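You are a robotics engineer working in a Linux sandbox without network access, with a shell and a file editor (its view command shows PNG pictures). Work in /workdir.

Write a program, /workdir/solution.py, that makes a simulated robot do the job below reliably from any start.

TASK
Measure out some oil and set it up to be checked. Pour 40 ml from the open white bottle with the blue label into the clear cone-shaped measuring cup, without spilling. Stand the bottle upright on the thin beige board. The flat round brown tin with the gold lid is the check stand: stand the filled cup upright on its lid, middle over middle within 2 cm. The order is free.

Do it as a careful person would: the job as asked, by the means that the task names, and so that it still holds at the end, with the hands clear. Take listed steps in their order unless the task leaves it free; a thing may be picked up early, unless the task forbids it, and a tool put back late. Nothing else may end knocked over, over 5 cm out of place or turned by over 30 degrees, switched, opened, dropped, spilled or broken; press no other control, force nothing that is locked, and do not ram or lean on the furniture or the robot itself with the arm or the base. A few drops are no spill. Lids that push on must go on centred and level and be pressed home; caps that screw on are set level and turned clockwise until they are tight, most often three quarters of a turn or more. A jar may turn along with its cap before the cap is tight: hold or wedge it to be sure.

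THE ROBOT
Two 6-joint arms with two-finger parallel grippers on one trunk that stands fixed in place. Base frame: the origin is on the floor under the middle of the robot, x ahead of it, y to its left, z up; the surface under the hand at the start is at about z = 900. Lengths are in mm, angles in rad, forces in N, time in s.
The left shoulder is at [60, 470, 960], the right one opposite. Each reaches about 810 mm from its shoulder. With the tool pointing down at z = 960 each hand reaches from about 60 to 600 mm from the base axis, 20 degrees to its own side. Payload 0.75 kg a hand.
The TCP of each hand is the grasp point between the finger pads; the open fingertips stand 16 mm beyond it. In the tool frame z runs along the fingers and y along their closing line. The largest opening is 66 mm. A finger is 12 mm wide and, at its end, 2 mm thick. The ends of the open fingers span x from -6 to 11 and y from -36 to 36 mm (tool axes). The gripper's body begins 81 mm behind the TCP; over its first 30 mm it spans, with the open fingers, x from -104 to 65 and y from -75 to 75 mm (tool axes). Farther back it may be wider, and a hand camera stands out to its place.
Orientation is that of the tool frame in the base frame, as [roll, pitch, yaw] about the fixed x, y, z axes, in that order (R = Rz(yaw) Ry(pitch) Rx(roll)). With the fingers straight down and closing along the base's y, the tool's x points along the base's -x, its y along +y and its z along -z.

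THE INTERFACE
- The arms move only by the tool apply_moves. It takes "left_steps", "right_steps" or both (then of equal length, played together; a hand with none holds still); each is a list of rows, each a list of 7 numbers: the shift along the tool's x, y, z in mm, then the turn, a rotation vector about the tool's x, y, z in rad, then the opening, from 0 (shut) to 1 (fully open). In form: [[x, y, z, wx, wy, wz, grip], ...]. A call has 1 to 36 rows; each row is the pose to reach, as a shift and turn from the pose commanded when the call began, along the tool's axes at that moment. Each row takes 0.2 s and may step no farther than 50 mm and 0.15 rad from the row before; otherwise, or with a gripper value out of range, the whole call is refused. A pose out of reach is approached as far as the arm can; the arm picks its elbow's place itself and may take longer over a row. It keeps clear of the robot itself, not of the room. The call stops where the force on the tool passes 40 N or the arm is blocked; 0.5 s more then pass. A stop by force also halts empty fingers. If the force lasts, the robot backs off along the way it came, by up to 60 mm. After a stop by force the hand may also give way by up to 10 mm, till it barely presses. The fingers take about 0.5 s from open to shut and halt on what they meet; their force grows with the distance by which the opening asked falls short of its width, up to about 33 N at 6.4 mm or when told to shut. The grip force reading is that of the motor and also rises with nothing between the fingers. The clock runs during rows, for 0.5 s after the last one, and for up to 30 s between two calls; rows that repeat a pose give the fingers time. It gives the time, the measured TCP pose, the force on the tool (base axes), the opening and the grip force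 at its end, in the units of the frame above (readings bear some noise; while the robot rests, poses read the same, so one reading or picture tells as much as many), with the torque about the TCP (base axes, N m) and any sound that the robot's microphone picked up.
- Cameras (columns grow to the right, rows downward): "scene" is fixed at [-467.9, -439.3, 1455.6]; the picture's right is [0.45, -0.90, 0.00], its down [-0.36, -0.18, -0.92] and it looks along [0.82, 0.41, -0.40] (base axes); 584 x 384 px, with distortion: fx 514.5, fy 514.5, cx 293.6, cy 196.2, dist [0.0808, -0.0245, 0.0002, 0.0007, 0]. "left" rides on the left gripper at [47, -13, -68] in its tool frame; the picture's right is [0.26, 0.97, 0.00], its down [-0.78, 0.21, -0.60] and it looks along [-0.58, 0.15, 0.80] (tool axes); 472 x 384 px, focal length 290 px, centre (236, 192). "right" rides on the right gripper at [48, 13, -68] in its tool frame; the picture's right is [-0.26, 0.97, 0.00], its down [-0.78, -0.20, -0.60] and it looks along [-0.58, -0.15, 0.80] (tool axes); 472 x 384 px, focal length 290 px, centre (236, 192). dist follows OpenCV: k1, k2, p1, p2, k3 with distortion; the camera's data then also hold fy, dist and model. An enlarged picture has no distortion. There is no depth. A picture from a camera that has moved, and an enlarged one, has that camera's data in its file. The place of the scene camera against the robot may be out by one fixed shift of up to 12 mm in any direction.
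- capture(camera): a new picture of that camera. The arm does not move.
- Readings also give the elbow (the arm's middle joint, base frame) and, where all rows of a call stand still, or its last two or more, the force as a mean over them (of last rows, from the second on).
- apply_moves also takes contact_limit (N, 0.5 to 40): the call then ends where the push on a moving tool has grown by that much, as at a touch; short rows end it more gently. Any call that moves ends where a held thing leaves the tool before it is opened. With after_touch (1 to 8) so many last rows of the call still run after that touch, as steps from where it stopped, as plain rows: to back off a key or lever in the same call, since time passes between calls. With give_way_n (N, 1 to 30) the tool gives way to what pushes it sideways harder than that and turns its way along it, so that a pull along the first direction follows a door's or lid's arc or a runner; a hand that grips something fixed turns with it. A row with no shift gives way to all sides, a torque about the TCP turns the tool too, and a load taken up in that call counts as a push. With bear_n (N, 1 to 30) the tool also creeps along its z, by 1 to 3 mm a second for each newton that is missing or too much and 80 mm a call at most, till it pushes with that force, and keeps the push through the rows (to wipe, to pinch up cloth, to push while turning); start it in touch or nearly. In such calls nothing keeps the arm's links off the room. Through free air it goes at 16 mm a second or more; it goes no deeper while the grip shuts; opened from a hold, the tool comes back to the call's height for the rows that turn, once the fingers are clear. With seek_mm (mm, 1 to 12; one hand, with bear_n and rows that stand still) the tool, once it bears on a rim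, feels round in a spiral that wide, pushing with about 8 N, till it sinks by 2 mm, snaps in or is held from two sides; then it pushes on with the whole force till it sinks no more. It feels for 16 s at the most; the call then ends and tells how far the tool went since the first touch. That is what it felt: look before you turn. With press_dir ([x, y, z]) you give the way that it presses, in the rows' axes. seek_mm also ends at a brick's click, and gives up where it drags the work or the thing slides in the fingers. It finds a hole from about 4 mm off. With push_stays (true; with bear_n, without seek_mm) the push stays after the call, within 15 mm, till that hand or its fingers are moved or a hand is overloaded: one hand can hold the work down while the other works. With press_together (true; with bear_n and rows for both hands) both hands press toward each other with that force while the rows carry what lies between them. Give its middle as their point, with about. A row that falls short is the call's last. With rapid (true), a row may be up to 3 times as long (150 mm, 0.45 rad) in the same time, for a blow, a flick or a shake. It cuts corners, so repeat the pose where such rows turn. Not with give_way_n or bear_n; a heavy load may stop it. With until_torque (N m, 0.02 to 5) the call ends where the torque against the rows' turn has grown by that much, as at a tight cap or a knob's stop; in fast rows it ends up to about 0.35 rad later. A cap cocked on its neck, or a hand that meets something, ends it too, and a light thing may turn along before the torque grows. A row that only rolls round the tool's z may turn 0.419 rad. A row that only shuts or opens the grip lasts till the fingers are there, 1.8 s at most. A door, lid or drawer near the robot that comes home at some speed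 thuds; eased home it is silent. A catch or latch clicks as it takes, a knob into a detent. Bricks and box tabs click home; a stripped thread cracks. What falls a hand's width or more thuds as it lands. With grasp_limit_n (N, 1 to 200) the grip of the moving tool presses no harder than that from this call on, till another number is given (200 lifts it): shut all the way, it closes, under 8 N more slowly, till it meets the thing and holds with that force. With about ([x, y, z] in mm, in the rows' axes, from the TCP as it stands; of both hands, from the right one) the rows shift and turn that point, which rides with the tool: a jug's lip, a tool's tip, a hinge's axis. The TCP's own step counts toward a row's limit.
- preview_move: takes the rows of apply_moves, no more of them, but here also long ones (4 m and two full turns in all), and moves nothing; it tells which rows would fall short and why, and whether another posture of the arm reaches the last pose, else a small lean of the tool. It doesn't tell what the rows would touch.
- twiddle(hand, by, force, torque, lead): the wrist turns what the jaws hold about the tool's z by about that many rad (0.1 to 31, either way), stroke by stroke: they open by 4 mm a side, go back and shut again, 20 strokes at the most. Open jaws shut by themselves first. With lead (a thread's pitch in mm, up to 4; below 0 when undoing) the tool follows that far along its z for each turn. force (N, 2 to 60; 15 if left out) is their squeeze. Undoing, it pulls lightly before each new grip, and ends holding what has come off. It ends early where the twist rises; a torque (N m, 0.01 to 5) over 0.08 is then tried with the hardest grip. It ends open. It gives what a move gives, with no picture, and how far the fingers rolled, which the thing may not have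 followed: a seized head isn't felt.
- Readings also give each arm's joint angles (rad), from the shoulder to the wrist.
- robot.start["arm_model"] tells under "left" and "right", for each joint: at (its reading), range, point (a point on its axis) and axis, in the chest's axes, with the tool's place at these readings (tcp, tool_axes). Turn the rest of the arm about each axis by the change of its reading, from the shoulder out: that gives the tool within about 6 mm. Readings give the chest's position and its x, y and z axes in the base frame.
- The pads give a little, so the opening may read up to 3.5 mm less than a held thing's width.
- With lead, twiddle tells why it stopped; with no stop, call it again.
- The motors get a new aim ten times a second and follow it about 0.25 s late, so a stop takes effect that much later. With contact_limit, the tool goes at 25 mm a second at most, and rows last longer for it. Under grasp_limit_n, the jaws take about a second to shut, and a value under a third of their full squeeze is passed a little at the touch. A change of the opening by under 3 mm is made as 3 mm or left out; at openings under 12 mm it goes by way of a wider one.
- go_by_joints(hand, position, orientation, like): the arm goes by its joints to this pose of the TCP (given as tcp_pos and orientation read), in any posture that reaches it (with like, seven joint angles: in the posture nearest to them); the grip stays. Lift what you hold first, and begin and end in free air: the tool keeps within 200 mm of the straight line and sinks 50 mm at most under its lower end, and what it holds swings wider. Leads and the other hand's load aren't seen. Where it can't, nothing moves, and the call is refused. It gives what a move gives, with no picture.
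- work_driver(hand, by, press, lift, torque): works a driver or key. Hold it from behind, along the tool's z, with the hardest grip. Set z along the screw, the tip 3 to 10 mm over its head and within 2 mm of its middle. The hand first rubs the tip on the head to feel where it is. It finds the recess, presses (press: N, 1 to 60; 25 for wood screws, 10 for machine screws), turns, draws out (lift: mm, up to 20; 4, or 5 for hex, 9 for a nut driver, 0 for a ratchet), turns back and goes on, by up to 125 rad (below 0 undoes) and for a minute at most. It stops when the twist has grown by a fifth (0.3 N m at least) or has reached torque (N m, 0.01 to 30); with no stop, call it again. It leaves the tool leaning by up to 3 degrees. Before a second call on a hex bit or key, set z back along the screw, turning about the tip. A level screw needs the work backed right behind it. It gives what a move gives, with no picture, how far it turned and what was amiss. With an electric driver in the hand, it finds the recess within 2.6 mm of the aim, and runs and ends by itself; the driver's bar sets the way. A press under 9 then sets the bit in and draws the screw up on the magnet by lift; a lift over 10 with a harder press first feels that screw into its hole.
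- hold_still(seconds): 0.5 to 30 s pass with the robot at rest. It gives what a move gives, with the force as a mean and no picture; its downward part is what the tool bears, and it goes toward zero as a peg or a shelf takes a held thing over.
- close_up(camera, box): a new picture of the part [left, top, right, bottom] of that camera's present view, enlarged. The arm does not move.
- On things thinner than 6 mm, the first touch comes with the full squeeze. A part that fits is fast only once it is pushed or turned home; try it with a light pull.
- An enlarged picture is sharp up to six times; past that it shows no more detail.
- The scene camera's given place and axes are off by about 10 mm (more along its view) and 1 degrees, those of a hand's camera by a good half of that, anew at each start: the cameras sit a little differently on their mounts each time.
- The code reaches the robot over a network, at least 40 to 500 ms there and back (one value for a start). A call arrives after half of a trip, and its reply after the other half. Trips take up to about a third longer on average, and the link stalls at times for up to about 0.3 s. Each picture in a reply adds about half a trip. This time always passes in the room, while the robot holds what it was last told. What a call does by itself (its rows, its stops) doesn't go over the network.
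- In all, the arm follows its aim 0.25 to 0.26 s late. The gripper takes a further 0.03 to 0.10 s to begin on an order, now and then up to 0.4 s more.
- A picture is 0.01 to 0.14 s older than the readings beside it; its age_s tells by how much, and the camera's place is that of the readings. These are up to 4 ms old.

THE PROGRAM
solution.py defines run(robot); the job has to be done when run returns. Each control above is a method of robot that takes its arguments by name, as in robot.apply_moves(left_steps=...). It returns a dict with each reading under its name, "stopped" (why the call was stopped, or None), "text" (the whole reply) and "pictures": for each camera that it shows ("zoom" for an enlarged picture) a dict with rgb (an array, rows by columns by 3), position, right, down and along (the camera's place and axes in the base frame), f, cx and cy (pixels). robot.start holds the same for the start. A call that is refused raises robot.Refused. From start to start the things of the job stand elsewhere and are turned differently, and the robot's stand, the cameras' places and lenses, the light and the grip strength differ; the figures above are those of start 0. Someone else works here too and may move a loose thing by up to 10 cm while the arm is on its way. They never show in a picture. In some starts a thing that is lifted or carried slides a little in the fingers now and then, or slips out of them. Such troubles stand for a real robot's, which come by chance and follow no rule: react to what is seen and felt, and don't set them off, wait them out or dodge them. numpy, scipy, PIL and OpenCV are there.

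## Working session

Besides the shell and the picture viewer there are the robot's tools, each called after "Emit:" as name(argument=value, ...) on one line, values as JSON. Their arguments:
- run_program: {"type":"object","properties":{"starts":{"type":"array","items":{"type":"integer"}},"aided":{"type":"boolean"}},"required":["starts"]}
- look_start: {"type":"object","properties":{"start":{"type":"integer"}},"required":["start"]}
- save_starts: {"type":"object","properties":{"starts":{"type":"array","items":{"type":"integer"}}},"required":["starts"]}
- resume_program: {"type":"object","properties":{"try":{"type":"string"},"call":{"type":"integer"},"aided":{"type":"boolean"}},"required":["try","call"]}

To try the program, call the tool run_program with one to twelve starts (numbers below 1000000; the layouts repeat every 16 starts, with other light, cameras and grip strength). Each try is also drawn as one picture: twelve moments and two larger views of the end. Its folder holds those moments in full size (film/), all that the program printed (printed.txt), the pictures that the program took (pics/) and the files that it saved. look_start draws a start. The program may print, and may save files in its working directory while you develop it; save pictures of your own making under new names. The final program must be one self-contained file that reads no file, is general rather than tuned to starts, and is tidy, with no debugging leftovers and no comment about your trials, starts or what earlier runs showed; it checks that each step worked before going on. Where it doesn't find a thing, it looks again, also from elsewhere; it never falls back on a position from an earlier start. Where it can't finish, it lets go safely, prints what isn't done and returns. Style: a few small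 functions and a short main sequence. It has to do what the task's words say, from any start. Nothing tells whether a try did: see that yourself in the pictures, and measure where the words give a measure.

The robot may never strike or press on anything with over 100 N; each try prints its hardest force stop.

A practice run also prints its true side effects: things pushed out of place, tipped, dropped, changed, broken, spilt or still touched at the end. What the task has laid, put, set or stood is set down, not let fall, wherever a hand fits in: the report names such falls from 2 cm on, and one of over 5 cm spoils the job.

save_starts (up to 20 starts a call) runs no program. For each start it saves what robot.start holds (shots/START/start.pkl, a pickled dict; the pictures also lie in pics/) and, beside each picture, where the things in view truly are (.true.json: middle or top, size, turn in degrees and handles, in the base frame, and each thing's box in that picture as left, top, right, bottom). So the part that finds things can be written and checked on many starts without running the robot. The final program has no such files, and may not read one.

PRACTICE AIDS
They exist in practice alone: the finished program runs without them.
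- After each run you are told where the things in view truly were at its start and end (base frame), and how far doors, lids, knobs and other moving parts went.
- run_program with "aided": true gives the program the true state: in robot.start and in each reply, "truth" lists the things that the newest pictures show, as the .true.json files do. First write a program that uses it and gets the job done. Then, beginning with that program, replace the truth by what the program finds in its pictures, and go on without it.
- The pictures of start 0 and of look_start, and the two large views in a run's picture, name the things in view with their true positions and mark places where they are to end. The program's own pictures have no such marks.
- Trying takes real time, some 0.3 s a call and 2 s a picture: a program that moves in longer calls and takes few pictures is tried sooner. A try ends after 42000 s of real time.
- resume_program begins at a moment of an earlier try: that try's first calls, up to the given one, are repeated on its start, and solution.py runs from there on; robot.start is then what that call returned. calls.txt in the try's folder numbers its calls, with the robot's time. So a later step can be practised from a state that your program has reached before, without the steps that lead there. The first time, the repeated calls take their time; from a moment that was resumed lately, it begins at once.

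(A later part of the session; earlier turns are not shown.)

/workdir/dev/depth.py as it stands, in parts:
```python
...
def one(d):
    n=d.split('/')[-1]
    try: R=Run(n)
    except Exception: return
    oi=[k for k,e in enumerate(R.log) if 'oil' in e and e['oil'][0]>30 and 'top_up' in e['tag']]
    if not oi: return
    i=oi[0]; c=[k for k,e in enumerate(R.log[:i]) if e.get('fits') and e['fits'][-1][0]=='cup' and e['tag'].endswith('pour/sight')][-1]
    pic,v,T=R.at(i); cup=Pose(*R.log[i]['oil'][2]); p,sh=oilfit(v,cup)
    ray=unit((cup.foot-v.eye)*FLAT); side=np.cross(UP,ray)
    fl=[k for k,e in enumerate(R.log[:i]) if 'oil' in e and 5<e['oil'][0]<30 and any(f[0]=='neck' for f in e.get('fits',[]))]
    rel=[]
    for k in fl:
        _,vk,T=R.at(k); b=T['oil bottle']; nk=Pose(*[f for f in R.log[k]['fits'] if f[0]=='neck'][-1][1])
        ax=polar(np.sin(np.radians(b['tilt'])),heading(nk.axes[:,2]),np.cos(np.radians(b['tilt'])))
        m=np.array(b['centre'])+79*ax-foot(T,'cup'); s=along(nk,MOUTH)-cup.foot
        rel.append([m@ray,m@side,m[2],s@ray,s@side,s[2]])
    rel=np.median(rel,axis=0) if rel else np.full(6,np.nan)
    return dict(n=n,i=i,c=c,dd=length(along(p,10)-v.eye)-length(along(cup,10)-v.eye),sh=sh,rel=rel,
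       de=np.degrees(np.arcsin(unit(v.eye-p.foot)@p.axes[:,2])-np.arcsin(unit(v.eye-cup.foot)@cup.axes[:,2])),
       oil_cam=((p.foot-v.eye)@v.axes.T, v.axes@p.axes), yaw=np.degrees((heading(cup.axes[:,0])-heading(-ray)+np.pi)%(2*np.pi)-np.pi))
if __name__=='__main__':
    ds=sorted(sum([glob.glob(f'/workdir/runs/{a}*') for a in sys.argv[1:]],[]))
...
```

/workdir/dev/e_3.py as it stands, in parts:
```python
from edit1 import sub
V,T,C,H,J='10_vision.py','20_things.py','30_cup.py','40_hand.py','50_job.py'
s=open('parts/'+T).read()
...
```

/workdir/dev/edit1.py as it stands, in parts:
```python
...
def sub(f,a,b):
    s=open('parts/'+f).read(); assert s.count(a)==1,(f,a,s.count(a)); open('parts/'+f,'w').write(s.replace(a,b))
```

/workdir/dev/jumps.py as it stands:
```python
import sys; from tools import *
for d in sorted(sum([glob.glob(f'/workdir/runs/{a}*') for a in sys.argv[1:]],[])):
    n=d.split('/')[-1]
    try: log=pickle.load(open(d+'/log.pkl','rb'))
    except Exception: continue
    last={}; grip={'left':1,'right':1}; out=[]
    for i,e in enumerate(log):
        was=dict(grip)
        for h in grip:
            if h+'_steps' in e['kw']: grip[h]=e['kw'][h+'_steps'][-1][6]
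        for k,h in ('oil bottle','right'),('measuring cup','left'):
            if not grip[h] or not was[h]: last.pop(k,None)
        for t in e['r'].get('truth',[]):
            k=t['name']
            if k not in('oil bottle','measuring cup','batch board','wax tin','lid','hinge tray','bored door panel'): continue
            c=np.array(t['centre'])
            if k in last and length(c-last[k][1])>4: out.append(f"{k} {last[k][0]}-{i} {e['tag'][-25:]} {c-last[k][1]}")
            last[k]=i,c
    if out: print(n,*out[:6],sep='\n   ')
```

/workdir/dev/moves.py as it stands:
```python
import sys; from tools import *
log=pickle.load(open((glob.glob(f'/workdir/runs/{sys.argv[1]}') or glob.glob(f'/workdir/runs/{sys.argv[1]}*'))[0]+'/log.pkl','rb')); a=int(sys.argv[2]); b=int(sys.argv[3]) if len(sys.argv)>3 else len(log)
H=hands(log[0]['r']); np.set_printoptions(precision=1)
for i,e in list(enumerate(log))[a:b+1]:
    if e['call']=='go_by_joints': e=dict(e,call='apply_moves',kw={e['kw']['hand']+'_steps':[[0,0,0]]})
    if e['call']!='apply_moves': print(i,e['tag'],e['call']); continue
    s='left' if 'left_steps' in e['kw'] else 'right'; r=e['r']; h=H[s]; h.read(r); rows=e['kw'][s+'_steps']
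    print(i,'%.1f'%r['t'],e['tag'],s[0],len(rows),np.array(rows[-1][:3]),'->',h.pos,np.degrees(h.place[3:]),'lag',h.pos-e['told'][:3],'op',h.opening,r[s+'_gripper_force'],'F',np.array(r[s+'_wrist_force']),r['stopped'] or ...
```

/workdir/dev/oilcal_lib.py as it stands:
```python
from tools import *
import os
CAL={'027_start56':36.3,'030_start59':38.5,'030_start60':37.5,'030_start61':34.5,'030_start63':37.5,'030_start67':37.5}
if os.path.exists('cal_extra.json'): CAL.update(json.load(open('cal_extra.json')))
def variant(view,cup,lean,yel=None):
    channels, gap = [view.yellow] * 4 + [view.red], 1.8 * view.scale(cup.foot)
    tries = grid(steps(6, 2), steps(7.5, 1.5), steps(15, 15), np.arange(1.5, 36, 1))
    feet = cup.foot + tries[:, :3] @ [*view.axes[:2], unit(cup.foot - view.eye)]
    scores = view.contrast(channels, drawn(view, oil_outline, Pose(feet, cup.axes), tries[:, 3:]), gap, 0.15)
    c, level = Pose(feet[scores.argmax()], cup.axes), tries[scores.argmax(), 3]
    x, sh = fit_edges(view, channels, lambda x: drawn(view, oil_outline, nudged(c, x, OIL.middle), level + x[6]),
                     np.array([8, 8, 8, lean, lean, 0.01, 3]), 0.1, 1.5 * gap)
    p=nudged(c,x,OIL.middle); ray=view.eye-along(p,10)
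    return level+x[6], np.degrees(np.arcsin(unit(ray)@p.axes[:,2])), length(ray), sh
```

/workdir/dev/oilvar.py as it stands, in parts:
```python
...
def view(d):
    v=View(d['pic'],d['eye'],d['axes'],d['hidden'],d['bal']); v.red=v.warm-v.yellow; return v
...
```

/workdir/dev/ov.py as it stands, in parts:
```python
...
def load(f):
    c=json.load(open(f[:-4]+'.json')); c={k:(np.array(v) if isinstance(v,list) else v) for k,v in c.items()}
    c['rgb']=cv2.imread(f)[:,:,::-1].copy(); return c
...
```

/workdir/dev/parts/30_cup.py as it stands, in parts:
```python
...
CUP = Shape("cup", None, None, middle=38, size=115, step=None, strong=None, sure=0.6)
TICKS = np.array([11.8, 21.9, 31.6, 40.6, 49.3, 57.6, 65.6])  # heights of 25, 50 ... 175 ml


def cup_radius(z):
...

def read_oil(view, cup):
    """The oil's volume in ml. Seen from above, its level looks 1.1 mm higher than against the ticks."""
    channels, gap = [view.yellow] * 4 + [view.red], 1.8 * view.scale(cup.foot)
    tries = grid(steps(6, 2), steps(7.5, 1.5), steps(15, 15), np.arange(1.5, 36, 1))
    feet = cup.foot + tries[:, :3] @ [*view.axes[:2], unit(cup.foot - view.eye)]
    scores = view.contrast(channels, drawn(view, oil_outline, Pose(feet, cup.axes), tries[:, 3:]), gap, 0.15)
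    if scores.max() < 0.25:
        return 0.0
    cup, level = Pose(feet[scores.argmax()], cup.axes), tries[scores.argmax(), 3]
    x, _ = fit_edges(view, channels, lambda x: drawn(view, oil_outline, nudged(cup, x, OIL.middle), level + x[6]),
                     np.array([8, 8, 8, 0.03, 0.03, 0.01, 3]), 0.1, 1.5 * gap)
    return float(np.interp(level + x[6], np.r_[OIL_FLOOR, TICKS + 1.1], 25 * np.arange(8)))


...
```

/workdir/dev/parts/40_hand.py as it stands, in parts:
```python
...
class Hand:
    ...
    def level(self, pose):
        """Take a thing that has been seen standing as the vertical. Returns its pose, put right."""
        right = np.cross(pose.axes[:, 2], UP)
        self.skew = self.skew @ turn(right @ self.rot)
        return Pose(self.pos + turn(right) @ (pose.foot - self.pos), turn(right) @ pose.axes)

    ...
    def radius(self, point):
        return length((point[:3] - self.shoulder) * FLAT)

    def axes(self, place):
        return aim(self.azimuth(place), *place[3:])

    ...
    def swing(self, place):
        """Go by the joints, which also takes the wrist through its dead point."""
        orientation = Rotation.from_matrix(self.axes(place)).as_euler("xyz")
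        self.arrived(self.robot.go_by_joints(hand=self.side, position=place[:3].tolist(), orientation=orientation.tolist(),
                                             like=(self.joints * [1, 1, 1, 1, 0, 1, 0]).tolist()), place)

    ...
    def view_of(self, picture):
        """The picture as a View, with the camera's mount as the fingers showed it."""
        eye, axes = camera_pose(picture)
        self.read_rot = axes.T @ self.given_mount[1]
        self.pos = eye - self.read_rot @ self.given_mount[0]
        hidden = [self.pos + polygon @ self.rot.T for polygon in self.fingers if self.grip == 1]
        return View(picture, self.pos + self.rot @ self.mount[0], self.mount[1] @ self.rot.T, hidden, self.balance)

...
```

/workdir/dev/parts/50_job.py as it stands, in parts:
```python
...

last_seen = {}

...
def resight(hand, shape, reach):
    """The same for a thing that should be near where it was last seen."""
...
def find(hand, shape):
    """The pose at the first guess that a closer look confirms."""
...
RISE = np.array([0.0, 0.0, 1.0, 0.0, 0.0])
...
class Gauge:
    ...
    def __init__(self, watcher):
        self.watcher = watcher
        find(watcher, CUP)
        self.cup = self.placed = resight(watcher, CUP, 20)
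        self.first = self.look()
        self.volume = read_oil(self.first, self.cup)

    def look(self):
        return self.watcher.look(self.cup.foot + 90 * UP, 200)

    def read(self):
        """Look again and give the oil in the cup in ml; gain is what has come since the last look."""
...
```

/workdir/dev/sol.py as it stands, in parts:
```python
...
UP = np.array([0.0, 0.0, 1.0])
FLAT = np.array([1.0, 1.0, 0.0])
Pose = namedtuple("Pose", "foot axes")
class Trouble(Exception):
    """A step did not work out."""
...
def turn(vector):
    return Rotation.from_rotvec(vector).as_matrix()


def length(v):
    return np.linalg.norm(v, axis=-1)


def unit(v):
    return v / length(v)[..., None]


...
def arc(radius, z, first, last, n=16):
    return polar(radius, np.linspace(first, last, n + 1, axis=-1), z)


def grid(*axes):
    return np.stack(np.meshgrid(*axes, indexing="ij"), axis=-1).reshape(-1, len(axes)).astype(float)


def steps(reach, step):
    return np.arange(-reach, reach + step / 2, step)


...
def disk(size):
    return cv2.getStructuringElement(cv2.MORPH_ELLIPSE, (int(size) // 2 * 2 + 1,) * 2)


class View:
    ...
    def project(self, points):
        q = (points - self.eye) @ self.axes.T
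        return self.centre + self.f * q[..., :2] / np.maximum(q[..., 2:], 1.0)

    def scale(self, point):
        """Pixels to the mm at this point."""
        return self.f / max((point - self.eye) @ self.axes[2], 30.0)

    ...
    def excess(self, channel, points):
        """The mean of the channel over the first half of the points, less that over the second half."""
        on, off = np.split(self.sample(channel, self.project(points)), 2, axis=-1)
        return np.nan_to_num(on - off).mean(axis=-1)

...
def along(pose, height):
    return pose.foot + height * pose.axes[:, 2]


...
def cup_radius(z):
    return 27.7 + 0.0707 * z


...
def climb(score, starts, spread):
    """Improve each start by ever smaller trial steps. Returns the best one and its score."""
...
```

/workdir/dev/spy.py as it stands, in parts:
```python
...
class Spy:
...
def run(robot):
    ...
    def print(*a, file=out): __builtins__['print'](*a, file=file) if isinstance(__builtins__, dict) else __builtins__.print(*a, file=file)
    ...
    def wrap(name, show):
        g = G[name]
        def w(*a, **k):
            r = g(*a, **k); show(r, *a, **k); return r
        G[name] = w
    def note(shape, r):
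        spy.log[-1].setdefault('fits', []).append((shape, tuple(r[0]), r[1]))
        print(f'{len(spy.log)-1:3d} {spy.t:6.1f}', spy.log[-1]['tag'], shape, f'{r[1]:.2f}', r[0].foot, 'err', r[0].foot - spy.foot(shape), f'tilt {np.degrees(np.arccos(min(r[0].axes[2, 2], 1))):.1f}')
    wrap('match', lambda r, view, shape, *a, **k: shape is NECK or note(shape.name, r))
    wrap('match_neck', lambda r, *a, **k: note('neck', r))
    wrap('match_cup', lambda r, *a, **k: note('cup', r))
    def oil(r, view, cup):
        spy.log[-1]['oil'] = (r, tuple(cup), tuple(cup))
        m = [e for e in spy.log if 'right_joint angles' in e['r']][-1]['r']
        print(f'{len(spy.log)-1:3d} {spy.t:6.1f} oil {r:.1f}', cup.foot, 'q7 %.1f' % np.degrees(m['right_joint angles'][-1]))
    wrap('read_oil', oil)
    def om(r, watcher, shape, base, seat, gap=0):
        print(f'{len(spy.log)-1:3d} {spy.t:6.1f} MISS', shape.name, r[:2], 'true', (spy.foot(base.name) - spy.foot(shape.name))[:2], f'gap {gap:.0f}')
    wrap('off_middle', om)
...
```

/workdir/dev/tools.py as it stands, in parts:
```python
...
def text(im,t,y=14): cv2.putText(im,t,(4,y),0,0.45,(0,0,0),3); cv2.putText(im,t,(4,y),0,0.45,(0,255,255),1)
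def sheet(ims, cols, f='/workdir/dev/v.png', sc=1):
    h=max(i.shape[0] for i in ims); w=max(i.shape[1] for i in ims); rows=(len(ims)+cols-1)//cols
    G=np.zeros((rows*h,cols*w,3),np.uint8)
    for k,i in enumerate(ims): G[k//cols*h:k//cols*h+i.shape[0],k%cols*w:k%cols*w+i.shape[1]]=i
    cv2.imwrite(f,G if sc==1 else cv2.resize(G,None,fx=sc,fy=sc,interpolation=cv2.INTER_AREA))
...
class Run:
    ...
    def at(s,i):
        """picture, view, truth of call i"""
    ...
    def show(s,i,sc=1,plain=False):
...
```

```bash
cd /workdir/dev; cat > cupset.py <<'E'
from tools import *
out=[]
for r in pickle.load(open('depth.pkl','rb')):
    R=Run(r['n']); pic,v,T=R.at(r['c']); fit=Pose(*R.log[r['c']]['fits'][-1][1])
    # the first gauge picture and the last one before any oil
    firsts=[k for k,e in enumerate(R.log[:r['i']]) if 'oil' in e and e['oil'][0]==0 and k>r['c']]
    _,vo,_=R.at(r['i']); ref=Pose(vo.eye+r['oil_cam'][0]@vo.axes, vo.axes.T@r['oil_cam'][1])
    # into the frame of picture c (the skew may have been updated in between)
    hand=R.hand; sk_c=R.log[r['c']]['skew']; hand.skew=sk_c; vo2=hand.view_of(list(R.log[r['i']]['r']['pictures'].values())[0])
    ref=Pose(vo2.eye+r['oil_cam'][0]@vo2.axes, vo2.axes.T@r['oil_cam'][1])
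    out.append(dict(n=r['n'],pic=pic,view=v,fit=fit,ref=ref,true_err=r['rel'][0]-r['rel'][3],dd=r['dd']))
pickle.dump(out,open('cupset.pkl','wb'))
E
python3 cupset.py; python3 - <<'E'
from tools import *
S=pickle.load(open('cupset.pkl','rb')); ims=[]
for s in S[::3]:
    v=s['view']; p=s['ref']; u=np.int32(v.project(along(p,38)))
    g=v.light; lo=cv2.GaussianBlur(g,(0,0),12); im=np.uint8(np.clip(128+(g-lo)*900,0,255)); im=cv2.cvtColor(im,cv2.COLOR_GRAY2BGR)
    for z in (0,75):
        for q in v.project(p.foot+arc(cup_radius(z),z,0,2*np.pi,16)@p.axes.T): cv2.circle(im,(int(q[0]),int(q[1])),1,(0,0,255),-1)
    im=cv2.copyMakeBorder(im,200,200,200,200,0)[u[1]+60:u[1]+345,u[0]+85:u[0]+315].copy(); text(im,s['n']); ims.append(im)
sheet(ims,6)
E
```

```text
(no output)
```

View /workdir/dev/v.png

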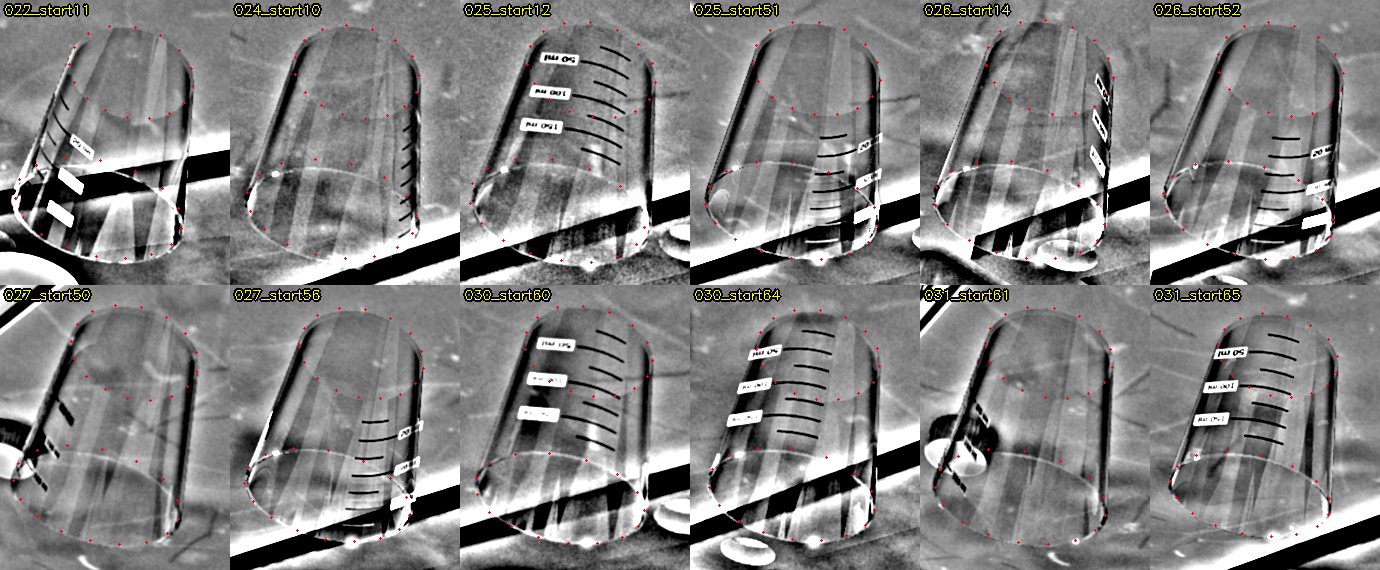

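```bash
cd /workdir/dev; cat > rimfit.py <<'E'
from tools import *
def fit_rim(view, cup, R=32.0, strong=0.04, size=2.5, off=2.0, prior=0.02):
    """The cup's pose, put right by the thin bright line of its rim."""
    top = along(cup, 75)
    ridge = np.minimum(cv2.morphologyEx(view.light, cv2.MORPH_TOPHAT, disk(size * view.scale(top))) / strong, 1)
    ring = np.vstack([arc(R + out, 0, 0, 6.2, 63) for out in (0, 0, -off, off)])
    ray = unit(top - view.eye)
    across = unit(np.cross(ray, UP))
    basis = np.array([ray, across, np.cross(ray, across)])
    def score(x):
        axes = turn(x[:, 3:] @ [across, np.cross(UP, across)]) @ cup.axes
        return view.excess(ridge, (top + x[:, :3] @ basis)[:, None] + ring @ axes.swapaxes(1, 2)) - prior*length(x / [20, 3, 5, 0.06, 0.03]) ** 2
    tries = grid(steps(28, 7), steps(4, 1), steps(7, 1), steps(0.09, 0.03), [0])
    x, best = climb(score, tries[np.argsort(-score(tries))[:8]], np.diag([3, 0.5, 0.5, 0.012, 0.012]))
    axes = turn(x[3:] @ [across, np.cross(UP, across)]) @ cup.axes
    return Pose(top + x[:3] @ basis - 75 * axes[:, 2], axes), best, x
def ev(S,show=False,**kw):
    rows=[];ims=[]
    for s in S:
        v,c=s['view'],s['fit']; p,b,x=fit_rim(v,c,**kw); ray=unit((c.foot-v.eye)*FLAT)
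        rows.append([s['true_err'],s['true_err']+(along(p,127)-along(c,127))@ray,s['true_err']+(along(p,75)-along(c,75))@ray,b,s['dd']-(length(along(p,10)-v.eye)-length(along(c,10)-v.eye)),np.degrees((p.axes[:,2]-s['ref'].axes[:,2])@ray)])
        if show:
            print(s['n'],np.array(rows[-1]),x)
            u=np.int32(v.project(along(p,38))); g=v.light; im=cv2.cvtColor(np.uint8(np.clip(128+(g-cv2.GaussianBlur(g,(0,0),12))*900,0,255)),cv2.COLOR_GRAY2BGR)
            for z,r in ((0,27.7),(75,kw.get('R',32))):
                for q in v.project(p.foot+arc(r,z,0,2*np.pi,16)@p.axes.T): cv2.circle(im,(int(q[0]),int(q[1])),1,(0,0,255),-1)
            im=cv2.copyMakeBorder(im,200,200,200,200,0)[u[1]+60:u[1]+345,u[0]+85:u[0]+315].copy(); text(im,s['n']); ims.append(im)
    a=np.array(rows); print(kw,'mean',a.mean(0),'sd',a.std(0),'minshare %.2f'%a[:,3].min())
    return ims
if __name__=='__main__':
    S=pickle.load(open('cupset.pkl','rb')); t=time.time(); ims=ev(S,True); print((time.time()-t)/len(S)); sheet(ims[::3],6)
E
python3 rimfit.py | tail -38 | cut -c1-130
```

```text
022_start11 [-4.43  3.95  3.01  0.58  6.28  0.4 ] [ 9.78  0.55  1.47 -0.02 -0.01]
022_start8 [ 5.09  5.73  7.01  0.43 -4.68 -0.2 ] [3.35 2.6  1.53 0.02 0.  ]
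022_start9 [-8.03  1.27 -0.2   0.47  6.07  0.15] [ 9.27  0.74 -0.24 -0.03  0.01]
024_start10 [-3.33  6.98  5.75  0.47  1.92 -0.05] [10.77  0.34 -0.36 -0.02 -0.03]
024_start14 [19.68  3.47  5.11  0.47 -4.16 -0.43] [-21.22   0.42  -4.9    0.03   0.01]
024_start15 [ 8.72  5.39  7.65  0.55 -2.36 -0.07] [-0.76  1.43  0.81  0.04  0.01]
025_start12 [-3.14  4.56  4.69  0.51 -1.46 -1.06] [10.24 -0.5   1.59  0.    0.  ]
025_start49 [-6.9   8.04  6.41  0.52 -8.28 -1.14] [17.75  0.59  2.86 -0.03  0.  ]
025_start50 [-0.32  1.78 -0.71  0.33 -4.62 -0.42] [-0.72  1.72 -0.34 -0.05  0.01]
025_start51 [-2.38  2.19  0.69  0.5   0.9  -0.01] [ 3.64  1.14 -0.1  -0.03  0.01]
025_start58 [9.61 0.65 2.66 0.45 2.55 0.37] [-6.58  0.47  2.58  0.04  0.  ]
026_start12 [-6.2  -0.79 -1.5   0.5   6.75 -2.31] [ 6.45  0.82  1.58 -0.01 -0.01]
026_start14 [-0.66  5.4   5.62  0.56 -2.97 -1.02] [8.8  2.64 2.04 0.   0.03]
026_start49 [-18.47   0.85  -2.45   0.37  -0.02  -0.44] [21.92 -0.1   4.08 -0.06  0.  ]
026_start50 [-5.1  -4.04 -6.76  0.27  0.63  0.25] [-2.2   1.95 -0.19 -0.05 -0.  ]
026_start52 [-7.77 -5.4  -6.94  0.55  3.22  0.05] [ 0.9   0.88 -0.13 -0.03  0.01]
026_start53 [-2.4  -6.55 -7.62  0.59 11.06  0.94] [-5.56  0.82  0.96 -0.02  0.02]
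027_start49 [ 4.07  1.89  2.5   0.56 -2.49 -0.88] [-1.79  1.37  0.12  0.01  0.01]
027_start50 [-1.62  2.4   0.11  0.27 -8.18 -0.34] [ 1.08  0.75 -1.48 -0.04  0.01]
027_start54 [-11.72   3.76   2.97   0.35  -5.67  -0.27] [17.57 -0.67 -0.41 -0.02  0.02]
027_start55 [-4.53 -0.53 -0.96  0.5  -1.06 -0.3 ] [ 4.58  1.48  0.43 -0.01  0.02]
027_start56 [-10.64   4.64   3.72   0.5   -8.83  -1.49] [17.11  1.2  -0.16 -0.02 -0.  ]
027_start57 [-11.77   2.01   0.02   0.38  -3.06  -0.02] [13.55 -0.13 -0.77 -0.04 -0.02]
030_start59 [ 3.04 -4.48 -5.28  0.48  8.33  1.71] [-10.08   2.42  -0.29  -0.02   0.04]
030_start60 [-7.28 -7.64 -9.89  0.48  9.29  0.44] [-2.09  0.01  1.59 -0.04  0.  ]
030_start61 [-5.23 -2.91 -3.45  0.29 -3.22 -2.22] [ 0.68  1.02 -2.14 -0.01  0.  ]
030_start63 [ 8.42  6.3   6.24  0.45 -4.27  1.71] [-4.11  0.19 -2.25 -0.    0.  ]
030_start64 [-12.56   1.48  -0.04   0.51  -2.15  -0.58] [16.91  1.28  2.87 -0.03 -0.  ]
030_start67 [-9.19 -5.16 -6.26  0.47  2.7  -0.63] [ 3.69  1.11  0.27 -0.02  0.01]
031_start59 [-5.15 -3.32 -5.65  0.53  7.37  1.16] [ 0.06  0.49  1.01 -0.04 -0.02]
031_start61 [-8.99 -2.21 -4.47  0.33 -1.61 -0.23] [ 4.68  0.59 -1.15 -0.04  0.  ]
031_start62 [-7.28  0.44 -1.52  0.57 -0.56 -0.24] [ 8.84  2.45  3.17 -0.04  0.02]
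031_start64 [-11.71  -3.71  -5.91   0.54   4.93   0.47] [ 8.57  1.9   2.6  -0.04  0.02]
031_start65 [-21.19   2.13  -1.7    0.34  -0.08  -0.06] [26.22 -0.07  4.83 -0.07  0.01]
031_start67 [ 2.93 -4.2  -1.1   0.44 -0.6  -0.58] [-2.63 -1.45  3.57  0.06 -0.03]
{} mean [-3.9   0.7  -0.24  0.46  0.05 -0.21] sd [8.05 4.11 4.71 0.09 5.02 0.86] minshare 0.27
0.23577383586338588
```

View /workdir/dev/v.png

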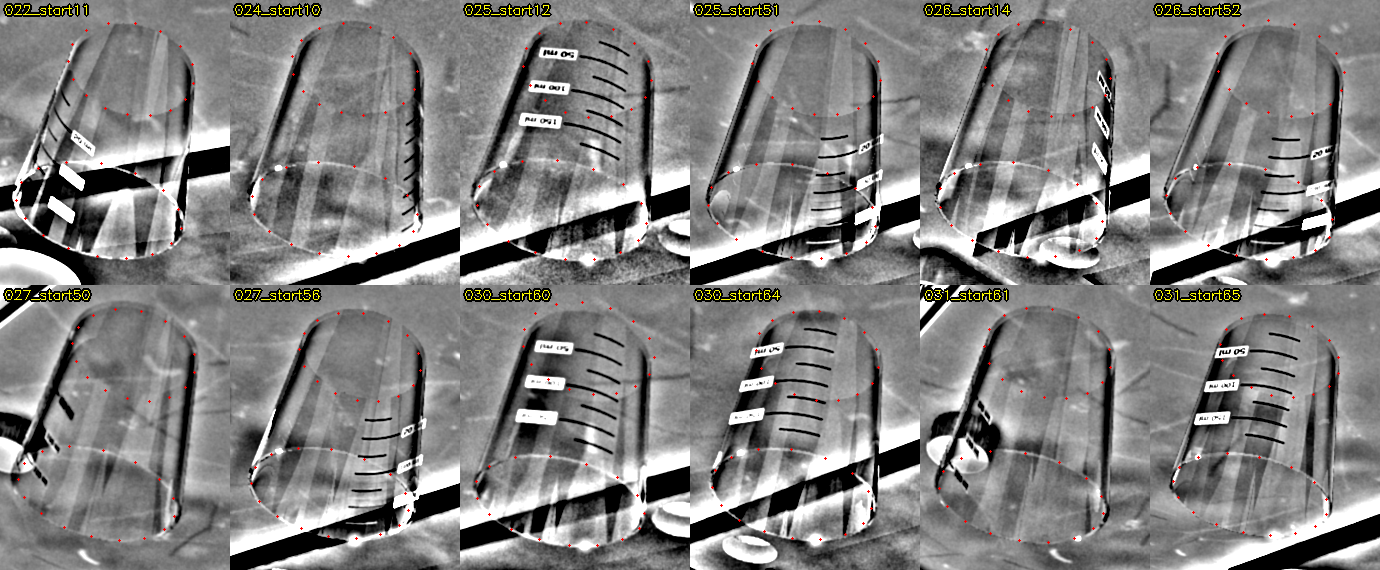

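```bash
cd /workdir/dev; python3 - <<'E'
from rimfit import *
S=pickle.load(open('cupset.pkl','rb'))
for kw in dict(strong=0.025),dict(strong=0.07),dict(size=1.8),dict(size=3.5),dict(off=1.3),dict(off=3),dict(prior=0.005),dict(prior=0.01),dict(prior=0.04): ev(S,**kw)
E
```

```text
{'strong': 0.025} mean [-3.9   0.71 -0.24  0.46  0.08 -0.19] sd [8.05 4.14 4.85 0.07 4.93 0.9 ] minshare 0.32
{'strong': 0.07} mean [-3.9   0.64 -0.25  0.41  0.07 -0.26] sd [8.05 3.85 4.4  0.11 5.23 0.96] minshare 0.18
{'size': 1.8} mean [-3.9   0.19 -0.81  0.46  0.82 -0.13] sd [8.05 4.08 4.62 0.11 5.31 0.81] minshare 0.23
{'size': 3.5} mean [-3.9   1.12  0.23  0.43 -0.53 -0.25] sd [8.05 4.26 4.88 0.08 5.5  0.88] minshare 0.27
{'off': 1.3} mean [-3.9  -1.08 -1.96  0.36  2.07 -0.27] sd [8.05 5.51 5.69 0.07 7.26 1.22] minshare 0.20
{'off': 3} mean [-3.9  -0.5  -1.77  0.48  2.17  0.16] sd [8.05 3.66 4.27 0.1  5.32 0.74] minshare 0.25
{'prior': 0.005} mean [-3.9   1.16  0.25  0.48 -0.56 -0.23] sd [8.05 4.43 5.05 0.09 5.58 0.84] minshare 0.29
{'prior': 0.01} mean [-3.9   1.18  0.26  0.47 -0.57 -0.23] sd [8.05 4.45 5.11 0.09 5.55 0.85] minshare 0.28
{'prior': 0.04} mean [-3.9  -0.46 -1.29  0.44  1.31 -0.32] sd [8.05 6.37 6.62 0.09 7.04 1.07] minshare 0.25
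```

```bash
cd /workdir/dev; python3 - <<'E'
from edit1 import sub
sub('30_cup.py','''def read_oil(view, cup):''','''def fit_rim(view, cup):
    """The cup's pose put right by the thin bright line of its rim, which tells its distance best, and how clear that line is."""
    top = along(cup, RIM)
    ridge = np.minimum(cv2.morphologyEx(view.light, cv2.MORPH_TOPHAT, disk(2.5 * view.scale(top))) / 0.05, 1)
    rings = np.vstack([arc(32 + out, 0, 0, 6.2, 63) for out in (0, 0, -2.5, 2.5)])
    ray = unit(top - view.eye)
    across = unit(np.cross(ray, UP))

    def placed(x):
        axes = turn(x[..., 3:] @ [across, np.cross(UP, across)]) @ cup.axes
        return top + x[..., :3] @ [ray, across, np.cross(ray, across)], axes

    def score(x):
        at, axes = placed(x)
        doubt = length(x / [20, 3, 5, 0.06, 0.03]) ** 2
        return view.excess(ridge, at[:, None] + rings @ axes.swapaxes(1, 2)) - 0.012 * doubt

    tries = grid(steps(35, 7), steps(4, 1), steps(8, 1), steps(0.09, 0.03), [0])
    x, best = climb(score, tries[np.argsort(-score(tries))[:8]], np.diag([3, 0.5, 0.5, 0.012, 0.012]))
    at, axes = placed(x)
    return Pose(at - RIM * axes[:, 2], axes), best


def read_oil(view, cup):''')
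sub('30_cup.py','''TICKS = np.array([11.8, 21.9, 31.6, 40.6, 49.3, 57.6, 65.6])  # heights of 25, 50 ... 175 ml
''','''TICKS = np.array([11.8, 21.9, 31.6, 40.6, 49.3, 57.6, 65.6])  # heights of 25, 50 ... 175 ml
RIM = 75.0
''')
sub('50_job.py','''        find(watcher, CUP)
        self.cup = self.placed = resight(watcher, CUP, 20)
''','''        cup = find(watcher, CUP)
        cup, clear = fit_rim(watcher.look(along(cup, CUP.middle), 155), cup)
        if clear < 0.12:
            raise Trouble("the cup's rim is not to be seen")
        self.cup = self.placed = watcher.level(cup)
''')
sub('spy.py' if False else '50_job.py','last_seen = {}','last_seen = {}')
s=open('spy.py').read()
s=s.replace("    wrap('match_cup',","    wrap('fit_rim', lambda r, *a, **k: note('cup', r))\n    wrap('match_cup',")
open('spy.py','w').write(s)
E
cd ..; dev/build.sh dev/spy.py; cd dev; cat > rimeval.py <<'E'
from tools import *
S=pickle.load(open('cupset.pkl','rb')); D={r['n']:r for r in pickle.load(open('depth.pkl','rb'))}; rows=[]
for s in S:
    log=pickle.load(open(f"/workdir/runs/{s['n']}/log.pkl",'rb')); c=D[s['n']]['c']; R=Run(s['n'])
    _,v0,_=R.at(c-1); f=Pose(*log[c-1]['fits'][-1][1]); v=s['view']
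    f=Pose(v.eye+(f.foot-v0.eye)@v0.axes.T@v.axes, v.axes.T@v0.axes@f.axes)
    p,b=fit_rim(v,f); ray=unit((f.foot-v.eye)*FLAT)
    # a wrong place: 25 mm to the side
    _,bad=fit_rim(v,Pose(f.foot+25*np.cross(UP,ray),f.axes))
    rows.append([s['true_err']+(along(f,127)-along(s['fit'],127))@ray,s['true_err']+(along(p,127)-along(s['fit'],127))@ray,b,bad])
a=np.array(rows); print(a.mean(0),a.std(0),a.min(0),a.max(0),sep='\n')
E
python3 rimeval.py
```

```text
[-2.78 -0.13  0.48  0.13]
[8.41 3.38 0.11 0.04]
[-19.86  -7.76   0.23   0.04]
[18.96  6.7   0.68  0.2 ]
```

```bash
cd /workdir/dev; python3 - <<'E'
from edit1 import sub
sub('30_cup.py','''    """The cup's pose put right by the thin bright line of its rim, which tells its distance best, and how clear that line is."""''','''    """The cup's pose, put right by the thin bright line of its rim if that is clear. It tells the distance best."""''')
sub('30_cup.py','''    return Pose(at - RIM * axes[:, 2], axes), best
''','''    return Pose(at - RIM * axes[:, 2], axes) if best > 0.17 else cup
''')
sub('50_job.py','''        cup, clear = fit_rim(watcher.look(along(cup, CUP.middle), 155), cup)
        if clear < 0.12:
            raise Trouble("the cup's rim is not to be seen")
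        self.cup = self.placed = watcher.level(cup)
''','''        self.cup = self.placed = watcher.level(fit_rim(watcher.look(along(cup, CUP.middle), 155), cup))
''')
s=open('spy.py').read()
s=s.replace("wrap('fit_rim', lambda r, *a, **k: note('cup', r))","wrap('fit_rim', lambda r, view, cup: note('cup', (r, float(r is not cup))))")
open('spy.py','w').write(s)
s=open('depth.py').read()
s=s.replace("e['tag'].endswith('pour/sight')","e['tag'].endswith(('pour/sight','pour'))")
open('depth.py','w').write(s)
open('t_swing.py','w').write('''

_carry = carry
def carry(hand, place):
    _carry(hand, place)
    if hand.side == "right" and hand.radius(place) < 480:
        hand.swing(hand.told + 15 * RISE)
''')
E
cd ..; dev/build.sh dev/t_swing.py dev/spy.py; rm -rf dev/parts_031; cp -r dev/parts dev/parts_031
```

```text
(no output)
```

Emit:
run_program(starts=[65,66,68,69], aided=true)

```text
start 65: the program ran to its end; ended at 275 s after 281 calls; force stops 0; side effects: none; picture: runs/032_start65/film.png
truly, at the start (base frame, mm): oil bottle middle [428.0, -139.0, 979.0], turned -135.0 degrees; measuring cup middle [393.0, -36.0, 938.0], turned -120.0 degrees; batch board middle [332.0, -409.0, 903.0], turned 63.0 degrees; wax tin middle [365.0, 156.0, 914.0], turned -15.0 degrees; lid middle [300.0, -130.0, 908.0], turned -90.0 degrees; second cup bit middle [396.0, 809.0, 1102.0], turned to 0.0 degrees (shut 0.0, open 360.0); second boring head middle [394.0, 809.0, 1290.0], slid to -0.0 (shut 0.0, open 192.0); hinge arm middle [547.0, -329.0, 940.0], turned to -0.0 degrees (shut 0.0, open 100.0); hinge arm middle [547.0, -411.0, 940.0], turned to -0.0 degrees (shut 0.0, open 100.0); second depth wheel middle [350.0, 809.0, 1398.0], turned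 to 180.0 degrees (shut 0.0, open 180.0); cup hinge middle [565.0, -328.0, 910.0], turned -88.0 degrees; door panel middle [644.0, 328.0, 963.0], turned -90.0 degrees; door panel middle [644.0, 331.0, 945.0], turned -91.0 degrees; hinge arm middle [625.0, -329.0, 940.0], turned to -0.0 degrees (shut 0.0, open 100.0); cup hinge middle [565.0, -412.0, 910.0], turned -93.0 degrees; door panel middle [645.0, 337.0, 927.0], turned -89.0 degrees
truly, at the end (base frame, mm): oil bottle middle [335.0, -405.0, 985.0], turned -180.0 degrees; measuring cup middle [364.0, 157.0, 966.0], turned -104.0 degrees; batch board middle [332.0, -409.0, 903.0], turned 63.0 degrees; wax tin middle [365.0, 156.0, 914.0], turned -15.0 degrees; lid middle [300.0, -130.0, 908.0], turned -90.0 degrees; door panel middle [644.0, 328.0, 963.0], turned -90.0 degrees; door panel middle [644.0, 331.0, 945.0], turned -91.0 degrees; bored door panel middle [640.0, -65.0, 909.0], turned -89.0 degrees; door panel middle [645.0, 337.0, 927.0], turned -89.0 degrees; hinge arm middle [547.0, -329.0, 940.0], turned to -0.0 degrees (shut 0.0, open 100.0); door panel middle [645.0, 340.0, 909.0], turned -90.0 degrees
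truly, parts that move: second cup bit turns from 0 (shut) to 360 (open) degrees: 0 at the start, 0 to 0 on the way, 0 at the end; second boring head slides from 0 (shut) to 192 (open) mm: -0 at the start, -0 to -0 on the way, -0 at the end; hinge arm turns from 0 (shut) to 100 (open) degrees: -0 at the start, -0 to -0 on the way, -0 at the end; hinge arm turns from 0 (shut) to 100 (open) degrees: -0 at the start, -0 to -0 on the way, -0 at the end; second depth wheel turns from 0 (shut) to 180 (open) degrees: 180 at the start, 180 to 180 on the way, 180 at the end; hinge arm turns from 0 (shut) to 100 (open) degrees: -0 at the start, -0 to -0 on the way, -0 at the end; hinge arm turns from 0 (shut) to 100 (open) degrees: -0 at the start, -0 to -0 on the way, -0 at the end; hinge arm turns from 0 (shut) to 100 (open) degrees: -0 at the start, -0 to -0 on the way, -0 at the end
178 The cup holds 40 ml.
209 The bottle stands on the board, 4 mm from its middle.
281 The cup stands on the tin, 2 mm from its middle.

start 66: the program ran to its end; ended at 298 s after 347 calls; force stops 0; side effects: none; picture: runs/032_start66/film.png
truly, at the start (base frame, mm): oil bottle middle [389.0, -113.0, 979.0], turned -142.0 degrees; measuring cup middle [296.0, 20.0, 938.0], turned -25.0 degrees; batch board middle [404.0, -356.0, 903.0], turned 101.0 degrees; wax tin middle [417.0, 285.0, 914.0], turned 27.0 degrees; lid middle [300.0, -80.0, 908.0], turned -90.0 degrees; door panel middle [644.0, 378.0, 963.0], turned -90.0 degrees; door panel middle [644.0, 381.0, 945.0], turned -91.0 degrees; hinge arm middle [547.0, -279.0, 940.0], turned to -0.0 degrees (shut 0.0, open 100.0); door panel middle [645.0, 387.0, 927.0], turned -89.0 degrees; door panel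 middle [645.0, 390.0, 909.0], turned -90.0 degrees; cup hinge middle [565.0, -278.0, 910.0], turned -88.0 degrees; hinge arm middle [547.0, -361.0, 940.0], turned to -0.0 degrees (shut 0.0, open 100.0)
truly, at the end (base frame, mm): oil bottle middle [405.0, -354.0, 985.0], turned -176.0 degrees; measuring cup middle [412.0, 282.0, 966.0], turned 4.0 degrees; batch board middle [404.0, -356.0, 903.0], turned 101.0 degrees; wax tin middle [417.0, 285.0, 914.0], turned 27.0 degrees; lid middle [300.0, -80.0, 908.0], turned -90.0 degrees; door panel middle [644.0, 378.0, 963.0], turned -90.0 degrees; door panel middle [644.0, 381.0, 945.0], turned -91.0 degrees; door panel middle [645.0, 387.0, 927.0], turned -89.0 degrees; door panel middle [645.0, 390.0, 909.0], turned -90.0 degrees; bored door panel middle [640.0, -15.0, 909.0], turned -89.0 degrees; hinge arm middle [547.0, -279.0, 940.0], turned to -0.0 degrees (shut 0.0, open 100.0)
truly, parts that move: hinge arm turns from 0 (shut) to 100 (open) degrees: -0 at the start, -0 to -0 on the way, -0 at the end; hinge arm turns from 0 (shut) to 100 (open) degrees: -0 at the start, -0 to -0 on the way, -0 at the end; hinge arm turns from 0 (shut) to 100 (open) degrees: -0 at the start, -0 to -0 on the way, -0 at the end; hinge arm turns from 0 (shut) to 100 (open) degrees: -0 at the start, -0 to -0 on the way, -0 at the end; hinge arm turns from 0 (shut) to 100 (open) degrees: -0 at the start, -0 to -0 on the way, -0 at the end; air valve lever turns from 0 (shut) to 90 (open) degrees: 90 at the start, 90 to 90 on the way, 90 at the end; emergency stop button slides from 0 (shut) to 12 (open) mm: 0 at the start, 0 to 0 on the way, 0 at the end; mains switch turns from 0 (shut) to 90 (open) degrees: 90 at the start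, 90 to 90 on the way, 90 at the end
34 Trouble: the bottle has slipped.
222 The cup holds 39 ml.
286 The bottle stands on the board, 2 mm from its middle.
347 The cup stands on the tin, 7 mm from its middle.

start 68: the program ran to its end; ended at 252 s after 286 calls; force stops 0; side effects: none; picture: runs/032_start68/film.png
truly, at the start (base frame, mm): oil bottle middle [431.0, -175.0, 979.0], turned -69.0 degrees; measuring cup middle [439.0, -41.0, 938.0], turned 84.0 degrees; batch board middle [358.0, -307.0, 903.0], turned 88.0 degrees; wax tin middle [407.0, 131.0, 914.0], turned 90.0 degrees; lid middle [300.0, -130.0, 908.0], turned -90.0 degrees; hinge arm middle [547.0, -329.0, 940.0], turned to -0.0 degrees (shut 0.0, open 100.0); hinge arm middle [547.0, -411.0, 940.0], turned to -0.0 degrees (shut 0.0, open 100.0); cup hinge middle [565.0, -328.0, 910.0], turned -88.0 degrees; door panel middle [644.0, 328.0, 963.0], turned -90.0 degrees; hinge arm middle [625.0, -329.0, 940.0], turned to -0.0 degrees (shut 0.0, open 100.0); cup hinge middle [565.0, -412.0, 910.0], turned -93.0 degrees; door panel middle [644.0, 331.0, 945.0], turned -91.0 degrees; door panel middle [645.0, 337.0, 927.0], turned -89.0 degrees
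truly, at the end (base frame, mm): oil bottle middle [362.0, -302.0, 985.0], turned -81.0 degrees; measuring cup middle [409.0, 137.0, 966.0], turned 91.0 degrees; batch board middle [358.0, -307.0, 903.0], turned 88.0 degrees; wax tin middle [407.0, 131.0, 914.0], turned 90.0 degrees; lid middle [300.0, -130.0, 908.0], turned -90.0 degrees; door panel middle [644.0, 328.0, 963.0], turned -90.0 degrees; door panel middle [644.0, 331.0, 945.0], turned -91.0 degrees; door panel middle [645.0, 337.0, 927.0], turned -89.0 degrees; bored door panel middle [640.0, -65.0, 909.0], turned -89.0 degrees; hinge arm middle [547.0, -329.0, 940.0], turned to -0.0 degrees (shut 0.0, open 100.0); door panel middle [645.0, 340.0, 909.0], turned -90.0 degrees; first head switch middle [799.0, 175.0, 1085.0], turned to 90.0 degrees (shut 0.0, open 90.0)
truly, parts that move: hinge arm turns from 0 (shut) to 100 (open) degrees: -0 at the start, -0 to -0 on the way, -0 at the end; hinge arm turns from 0 (shut) to 100 (open) degrees: -0 at the start, -0 to -0 on the way, -0 at the end; hinge arm turns from 0 (shut) to 100 (open) degrees: -0 at the start, -0 to -0 on the way, -0 at the end; drill bit turns from 0 (shut) to 360 (open) degrees: 0 at the start, 0 to 0 on the way, 0 at the end; drill head slides from 0 (shut) to 192 (open) mm: -0 at the start, -0 to -0 on the way, -0 at the end; hinge arm turns from 0 (shut) to 100 (open) degrees: -0 at the start, -0 to -0 on the way, -0 at the end; third depth wheel turns from 0 (shut) to 180 (open) degrees: 180 at the start, 180 to 180 on the way, 180 at the end; hinge arm turns from 0 (shut) to 100 (open) degrees: -0 at the start, -0 to -0 on the way, -0 at the end
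185 The cup holds 39 ml.
229 The bottle stands on the board, 5 mm from its middle.
286 The cup stands on the tin, 6 mm from its middle.

start 69: the program ran to its end; ended at 369 s after 283 calls; force stops 0; side effects: none; picture: runs/032_start69/film.png
truly, at the start (base frame, mm): oil bottle middle [432.0, -154.0, 979.0], turned -121.0 degrees; measuring cup middle [516.0, -38.0, 938.0], turned 117.0 degrees; batch board middle [425.0, -341.0, 903.0], turned 26.0 degrees; wax tin middle [363.0, 110.0, 914.0], turned 84.0 degrees; lid middle [350.0, -130.0, 908.0], turned -90.0 degrees; second cup bit middle [446.0, 809.0, 1102.0], turned to 0.0 degrees (shut 0.0, open 360.0); second boring head middle [444.0, 809.0, 1290.0], slid to -0.0 (shut 0.0, open 192.0); hinge arm middle [597.0, -329.0, 940.0], turned to -0.0 degrees (shut 0.0, open 100.0); hinge arm middle [597.0, -411.0, 940.0], turned to -0.0 degrees (shut 0.0, open 100.0)
truly, at the end (base frame, mm): oil bottle middle [424.0, -334.0, 985.0], turned -141.0 degrees; measuring cup middle [363.0, 110.0, 966.0], turned 112.0 degrees; batch board middle [425.0, -341.0, 903.0], turned 26.0 degrees; wax tin middle [363.0, 110.0, 914.0], turned 84.0 degrees; lid middle [350.0, -130.0, 908.0], turned -90.0 degrees; door panel middle [694.0, 328.0, 963.0], turned -90.0 degrees
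truly, parts that move: second cup bit turns from 0 (shut) to 360 (open) degrees: 0 at the start, 0 to 0 on the way, 0 at the end; second boring head slides from 0 (shut) to 192 (open) mm: -0 at the start, -0 to -0 on the way, -0 at the end; hinge arm turns from 0 (shut) to 100 (open) degrees: -0 at the start, -0 to -0 on the way, -0 at the end; hinge arm turns from 0 (shut) to 100 (open) degrees: -0 at the start, -0 to -0 on the way, -0 at the end; hinge arm turns from 0 (shut) to 100 (open) degrees: -0 at the start, -0 to -0 on the way, -0 at the end; hinge arm turns from 0 (shut) to 100 (open) degrees: -0 at the start, -0 to -0 on the way, -0 at the end; hinge arm turns from 0 (shut) to 100 (open) degrees: -0 at the start, -0 to -0 on the way, -0 at the end; emergency stop button slides from 0 (shut) to 12 (open) mm: 0 at the start, 0 to 0 on the way, 0 at the end
176 The cup holds 39 ml.
223 The bottle stands on the board, 4 mm from its middle.
283 The cup stands on the tin, 0 mm from its middle.
```

```bash
cd /workdir/dev; cp depth.pkl depth_old.pkl; python3 depth.py 032; python3 jumps.py 032 | cut -c1-120; for s in 65 66; do python3 moves.py 032_start$s 170 300 | grep -B1 -m1 swing | cut -c1-170; done; python3 - <<'E'
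from tools import *
ims=[];im2=[]
for s in 65,66,68,69:
    R=Run(f'032_start{s}')
    ii=[k for k,e in enumerate(R.log) if 'oil' in e and 8<e['oil'][0]]
    ims.append(R.show(ii[2],plain=True)[:,100:420]); im2.append(R.show(ii[-1],plain=True)[:,100:420])
sheet(ims+im2,4)
E
```

```text
032_65 yaw   22 oil-cup dist  -7 elev -0.5 sh 0.85 true [ 10.  13. 125.] true-seen [ 5. -2. -2.]
032_66 yaw  124 oil-cup dist   2 elev  0.2 sh 0.91 true [  4.   5. 124.] true-seen [-4.  3.  0.]
032_68 yaw -142 oil-cup dist  -7 elev -1.2 sh 0.97 true [  4.   9. 121.] true-seen [ 0.  4. -1.]
032_69 yaw -110 oil-cup dist  14 elev  1.1 sh 0.96 true [ -5.   3. 135.] true-seen [-8.  1.  6.]
[  0.6   3.3   7.4 126.1  -1.6   1.4   0.7] [8.7 5.3 3.8 5.1 4.9 2.3 3.3]
032_start65
   oil bottle 31-32 measure_out/take/go [4. 1. 0.]
181 178.4 stand_bottle/stand/carry/carry/go r 8 [  -0.9 -105.9  -16.8] -> [ 322.8 -407.5 1061.9] [13.3  4.7] lag [-3.4  0.  -4.2] op 56.3 22.1 F [-8.5 -2.4  1.9]  
182 179.3 stand_bottle/stand/carry/swing r 1 [0 0 0] -> [ 325.1 -408.8 1070.1] [14.1  4.7] lag [ -1.1  -1.3 -11. ] op 56.3 22.1 F [ -0.3  -1.  -11.7]  
224 188.5 stand_bottle/stand/carry/carry/go r 14 [  31.6 -187.6  -47.4] -> [ 404.8 -367.2 1065.6] [15.3 -1.4] lag [-2.6  0.3 -9.9] op 53.0 26.7 F [-10.7  -4.6  -4.1]  
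225 189.3 stand_bottle/stand/carry/swing r 1 [0 0 0] -> [ 407.6 -368.2 1073.7] [16.4 -1.3] lag [  0.2  -0.7 -16.8] op 53.0 27.1 F [  4.    0.7 -11.6]  
```

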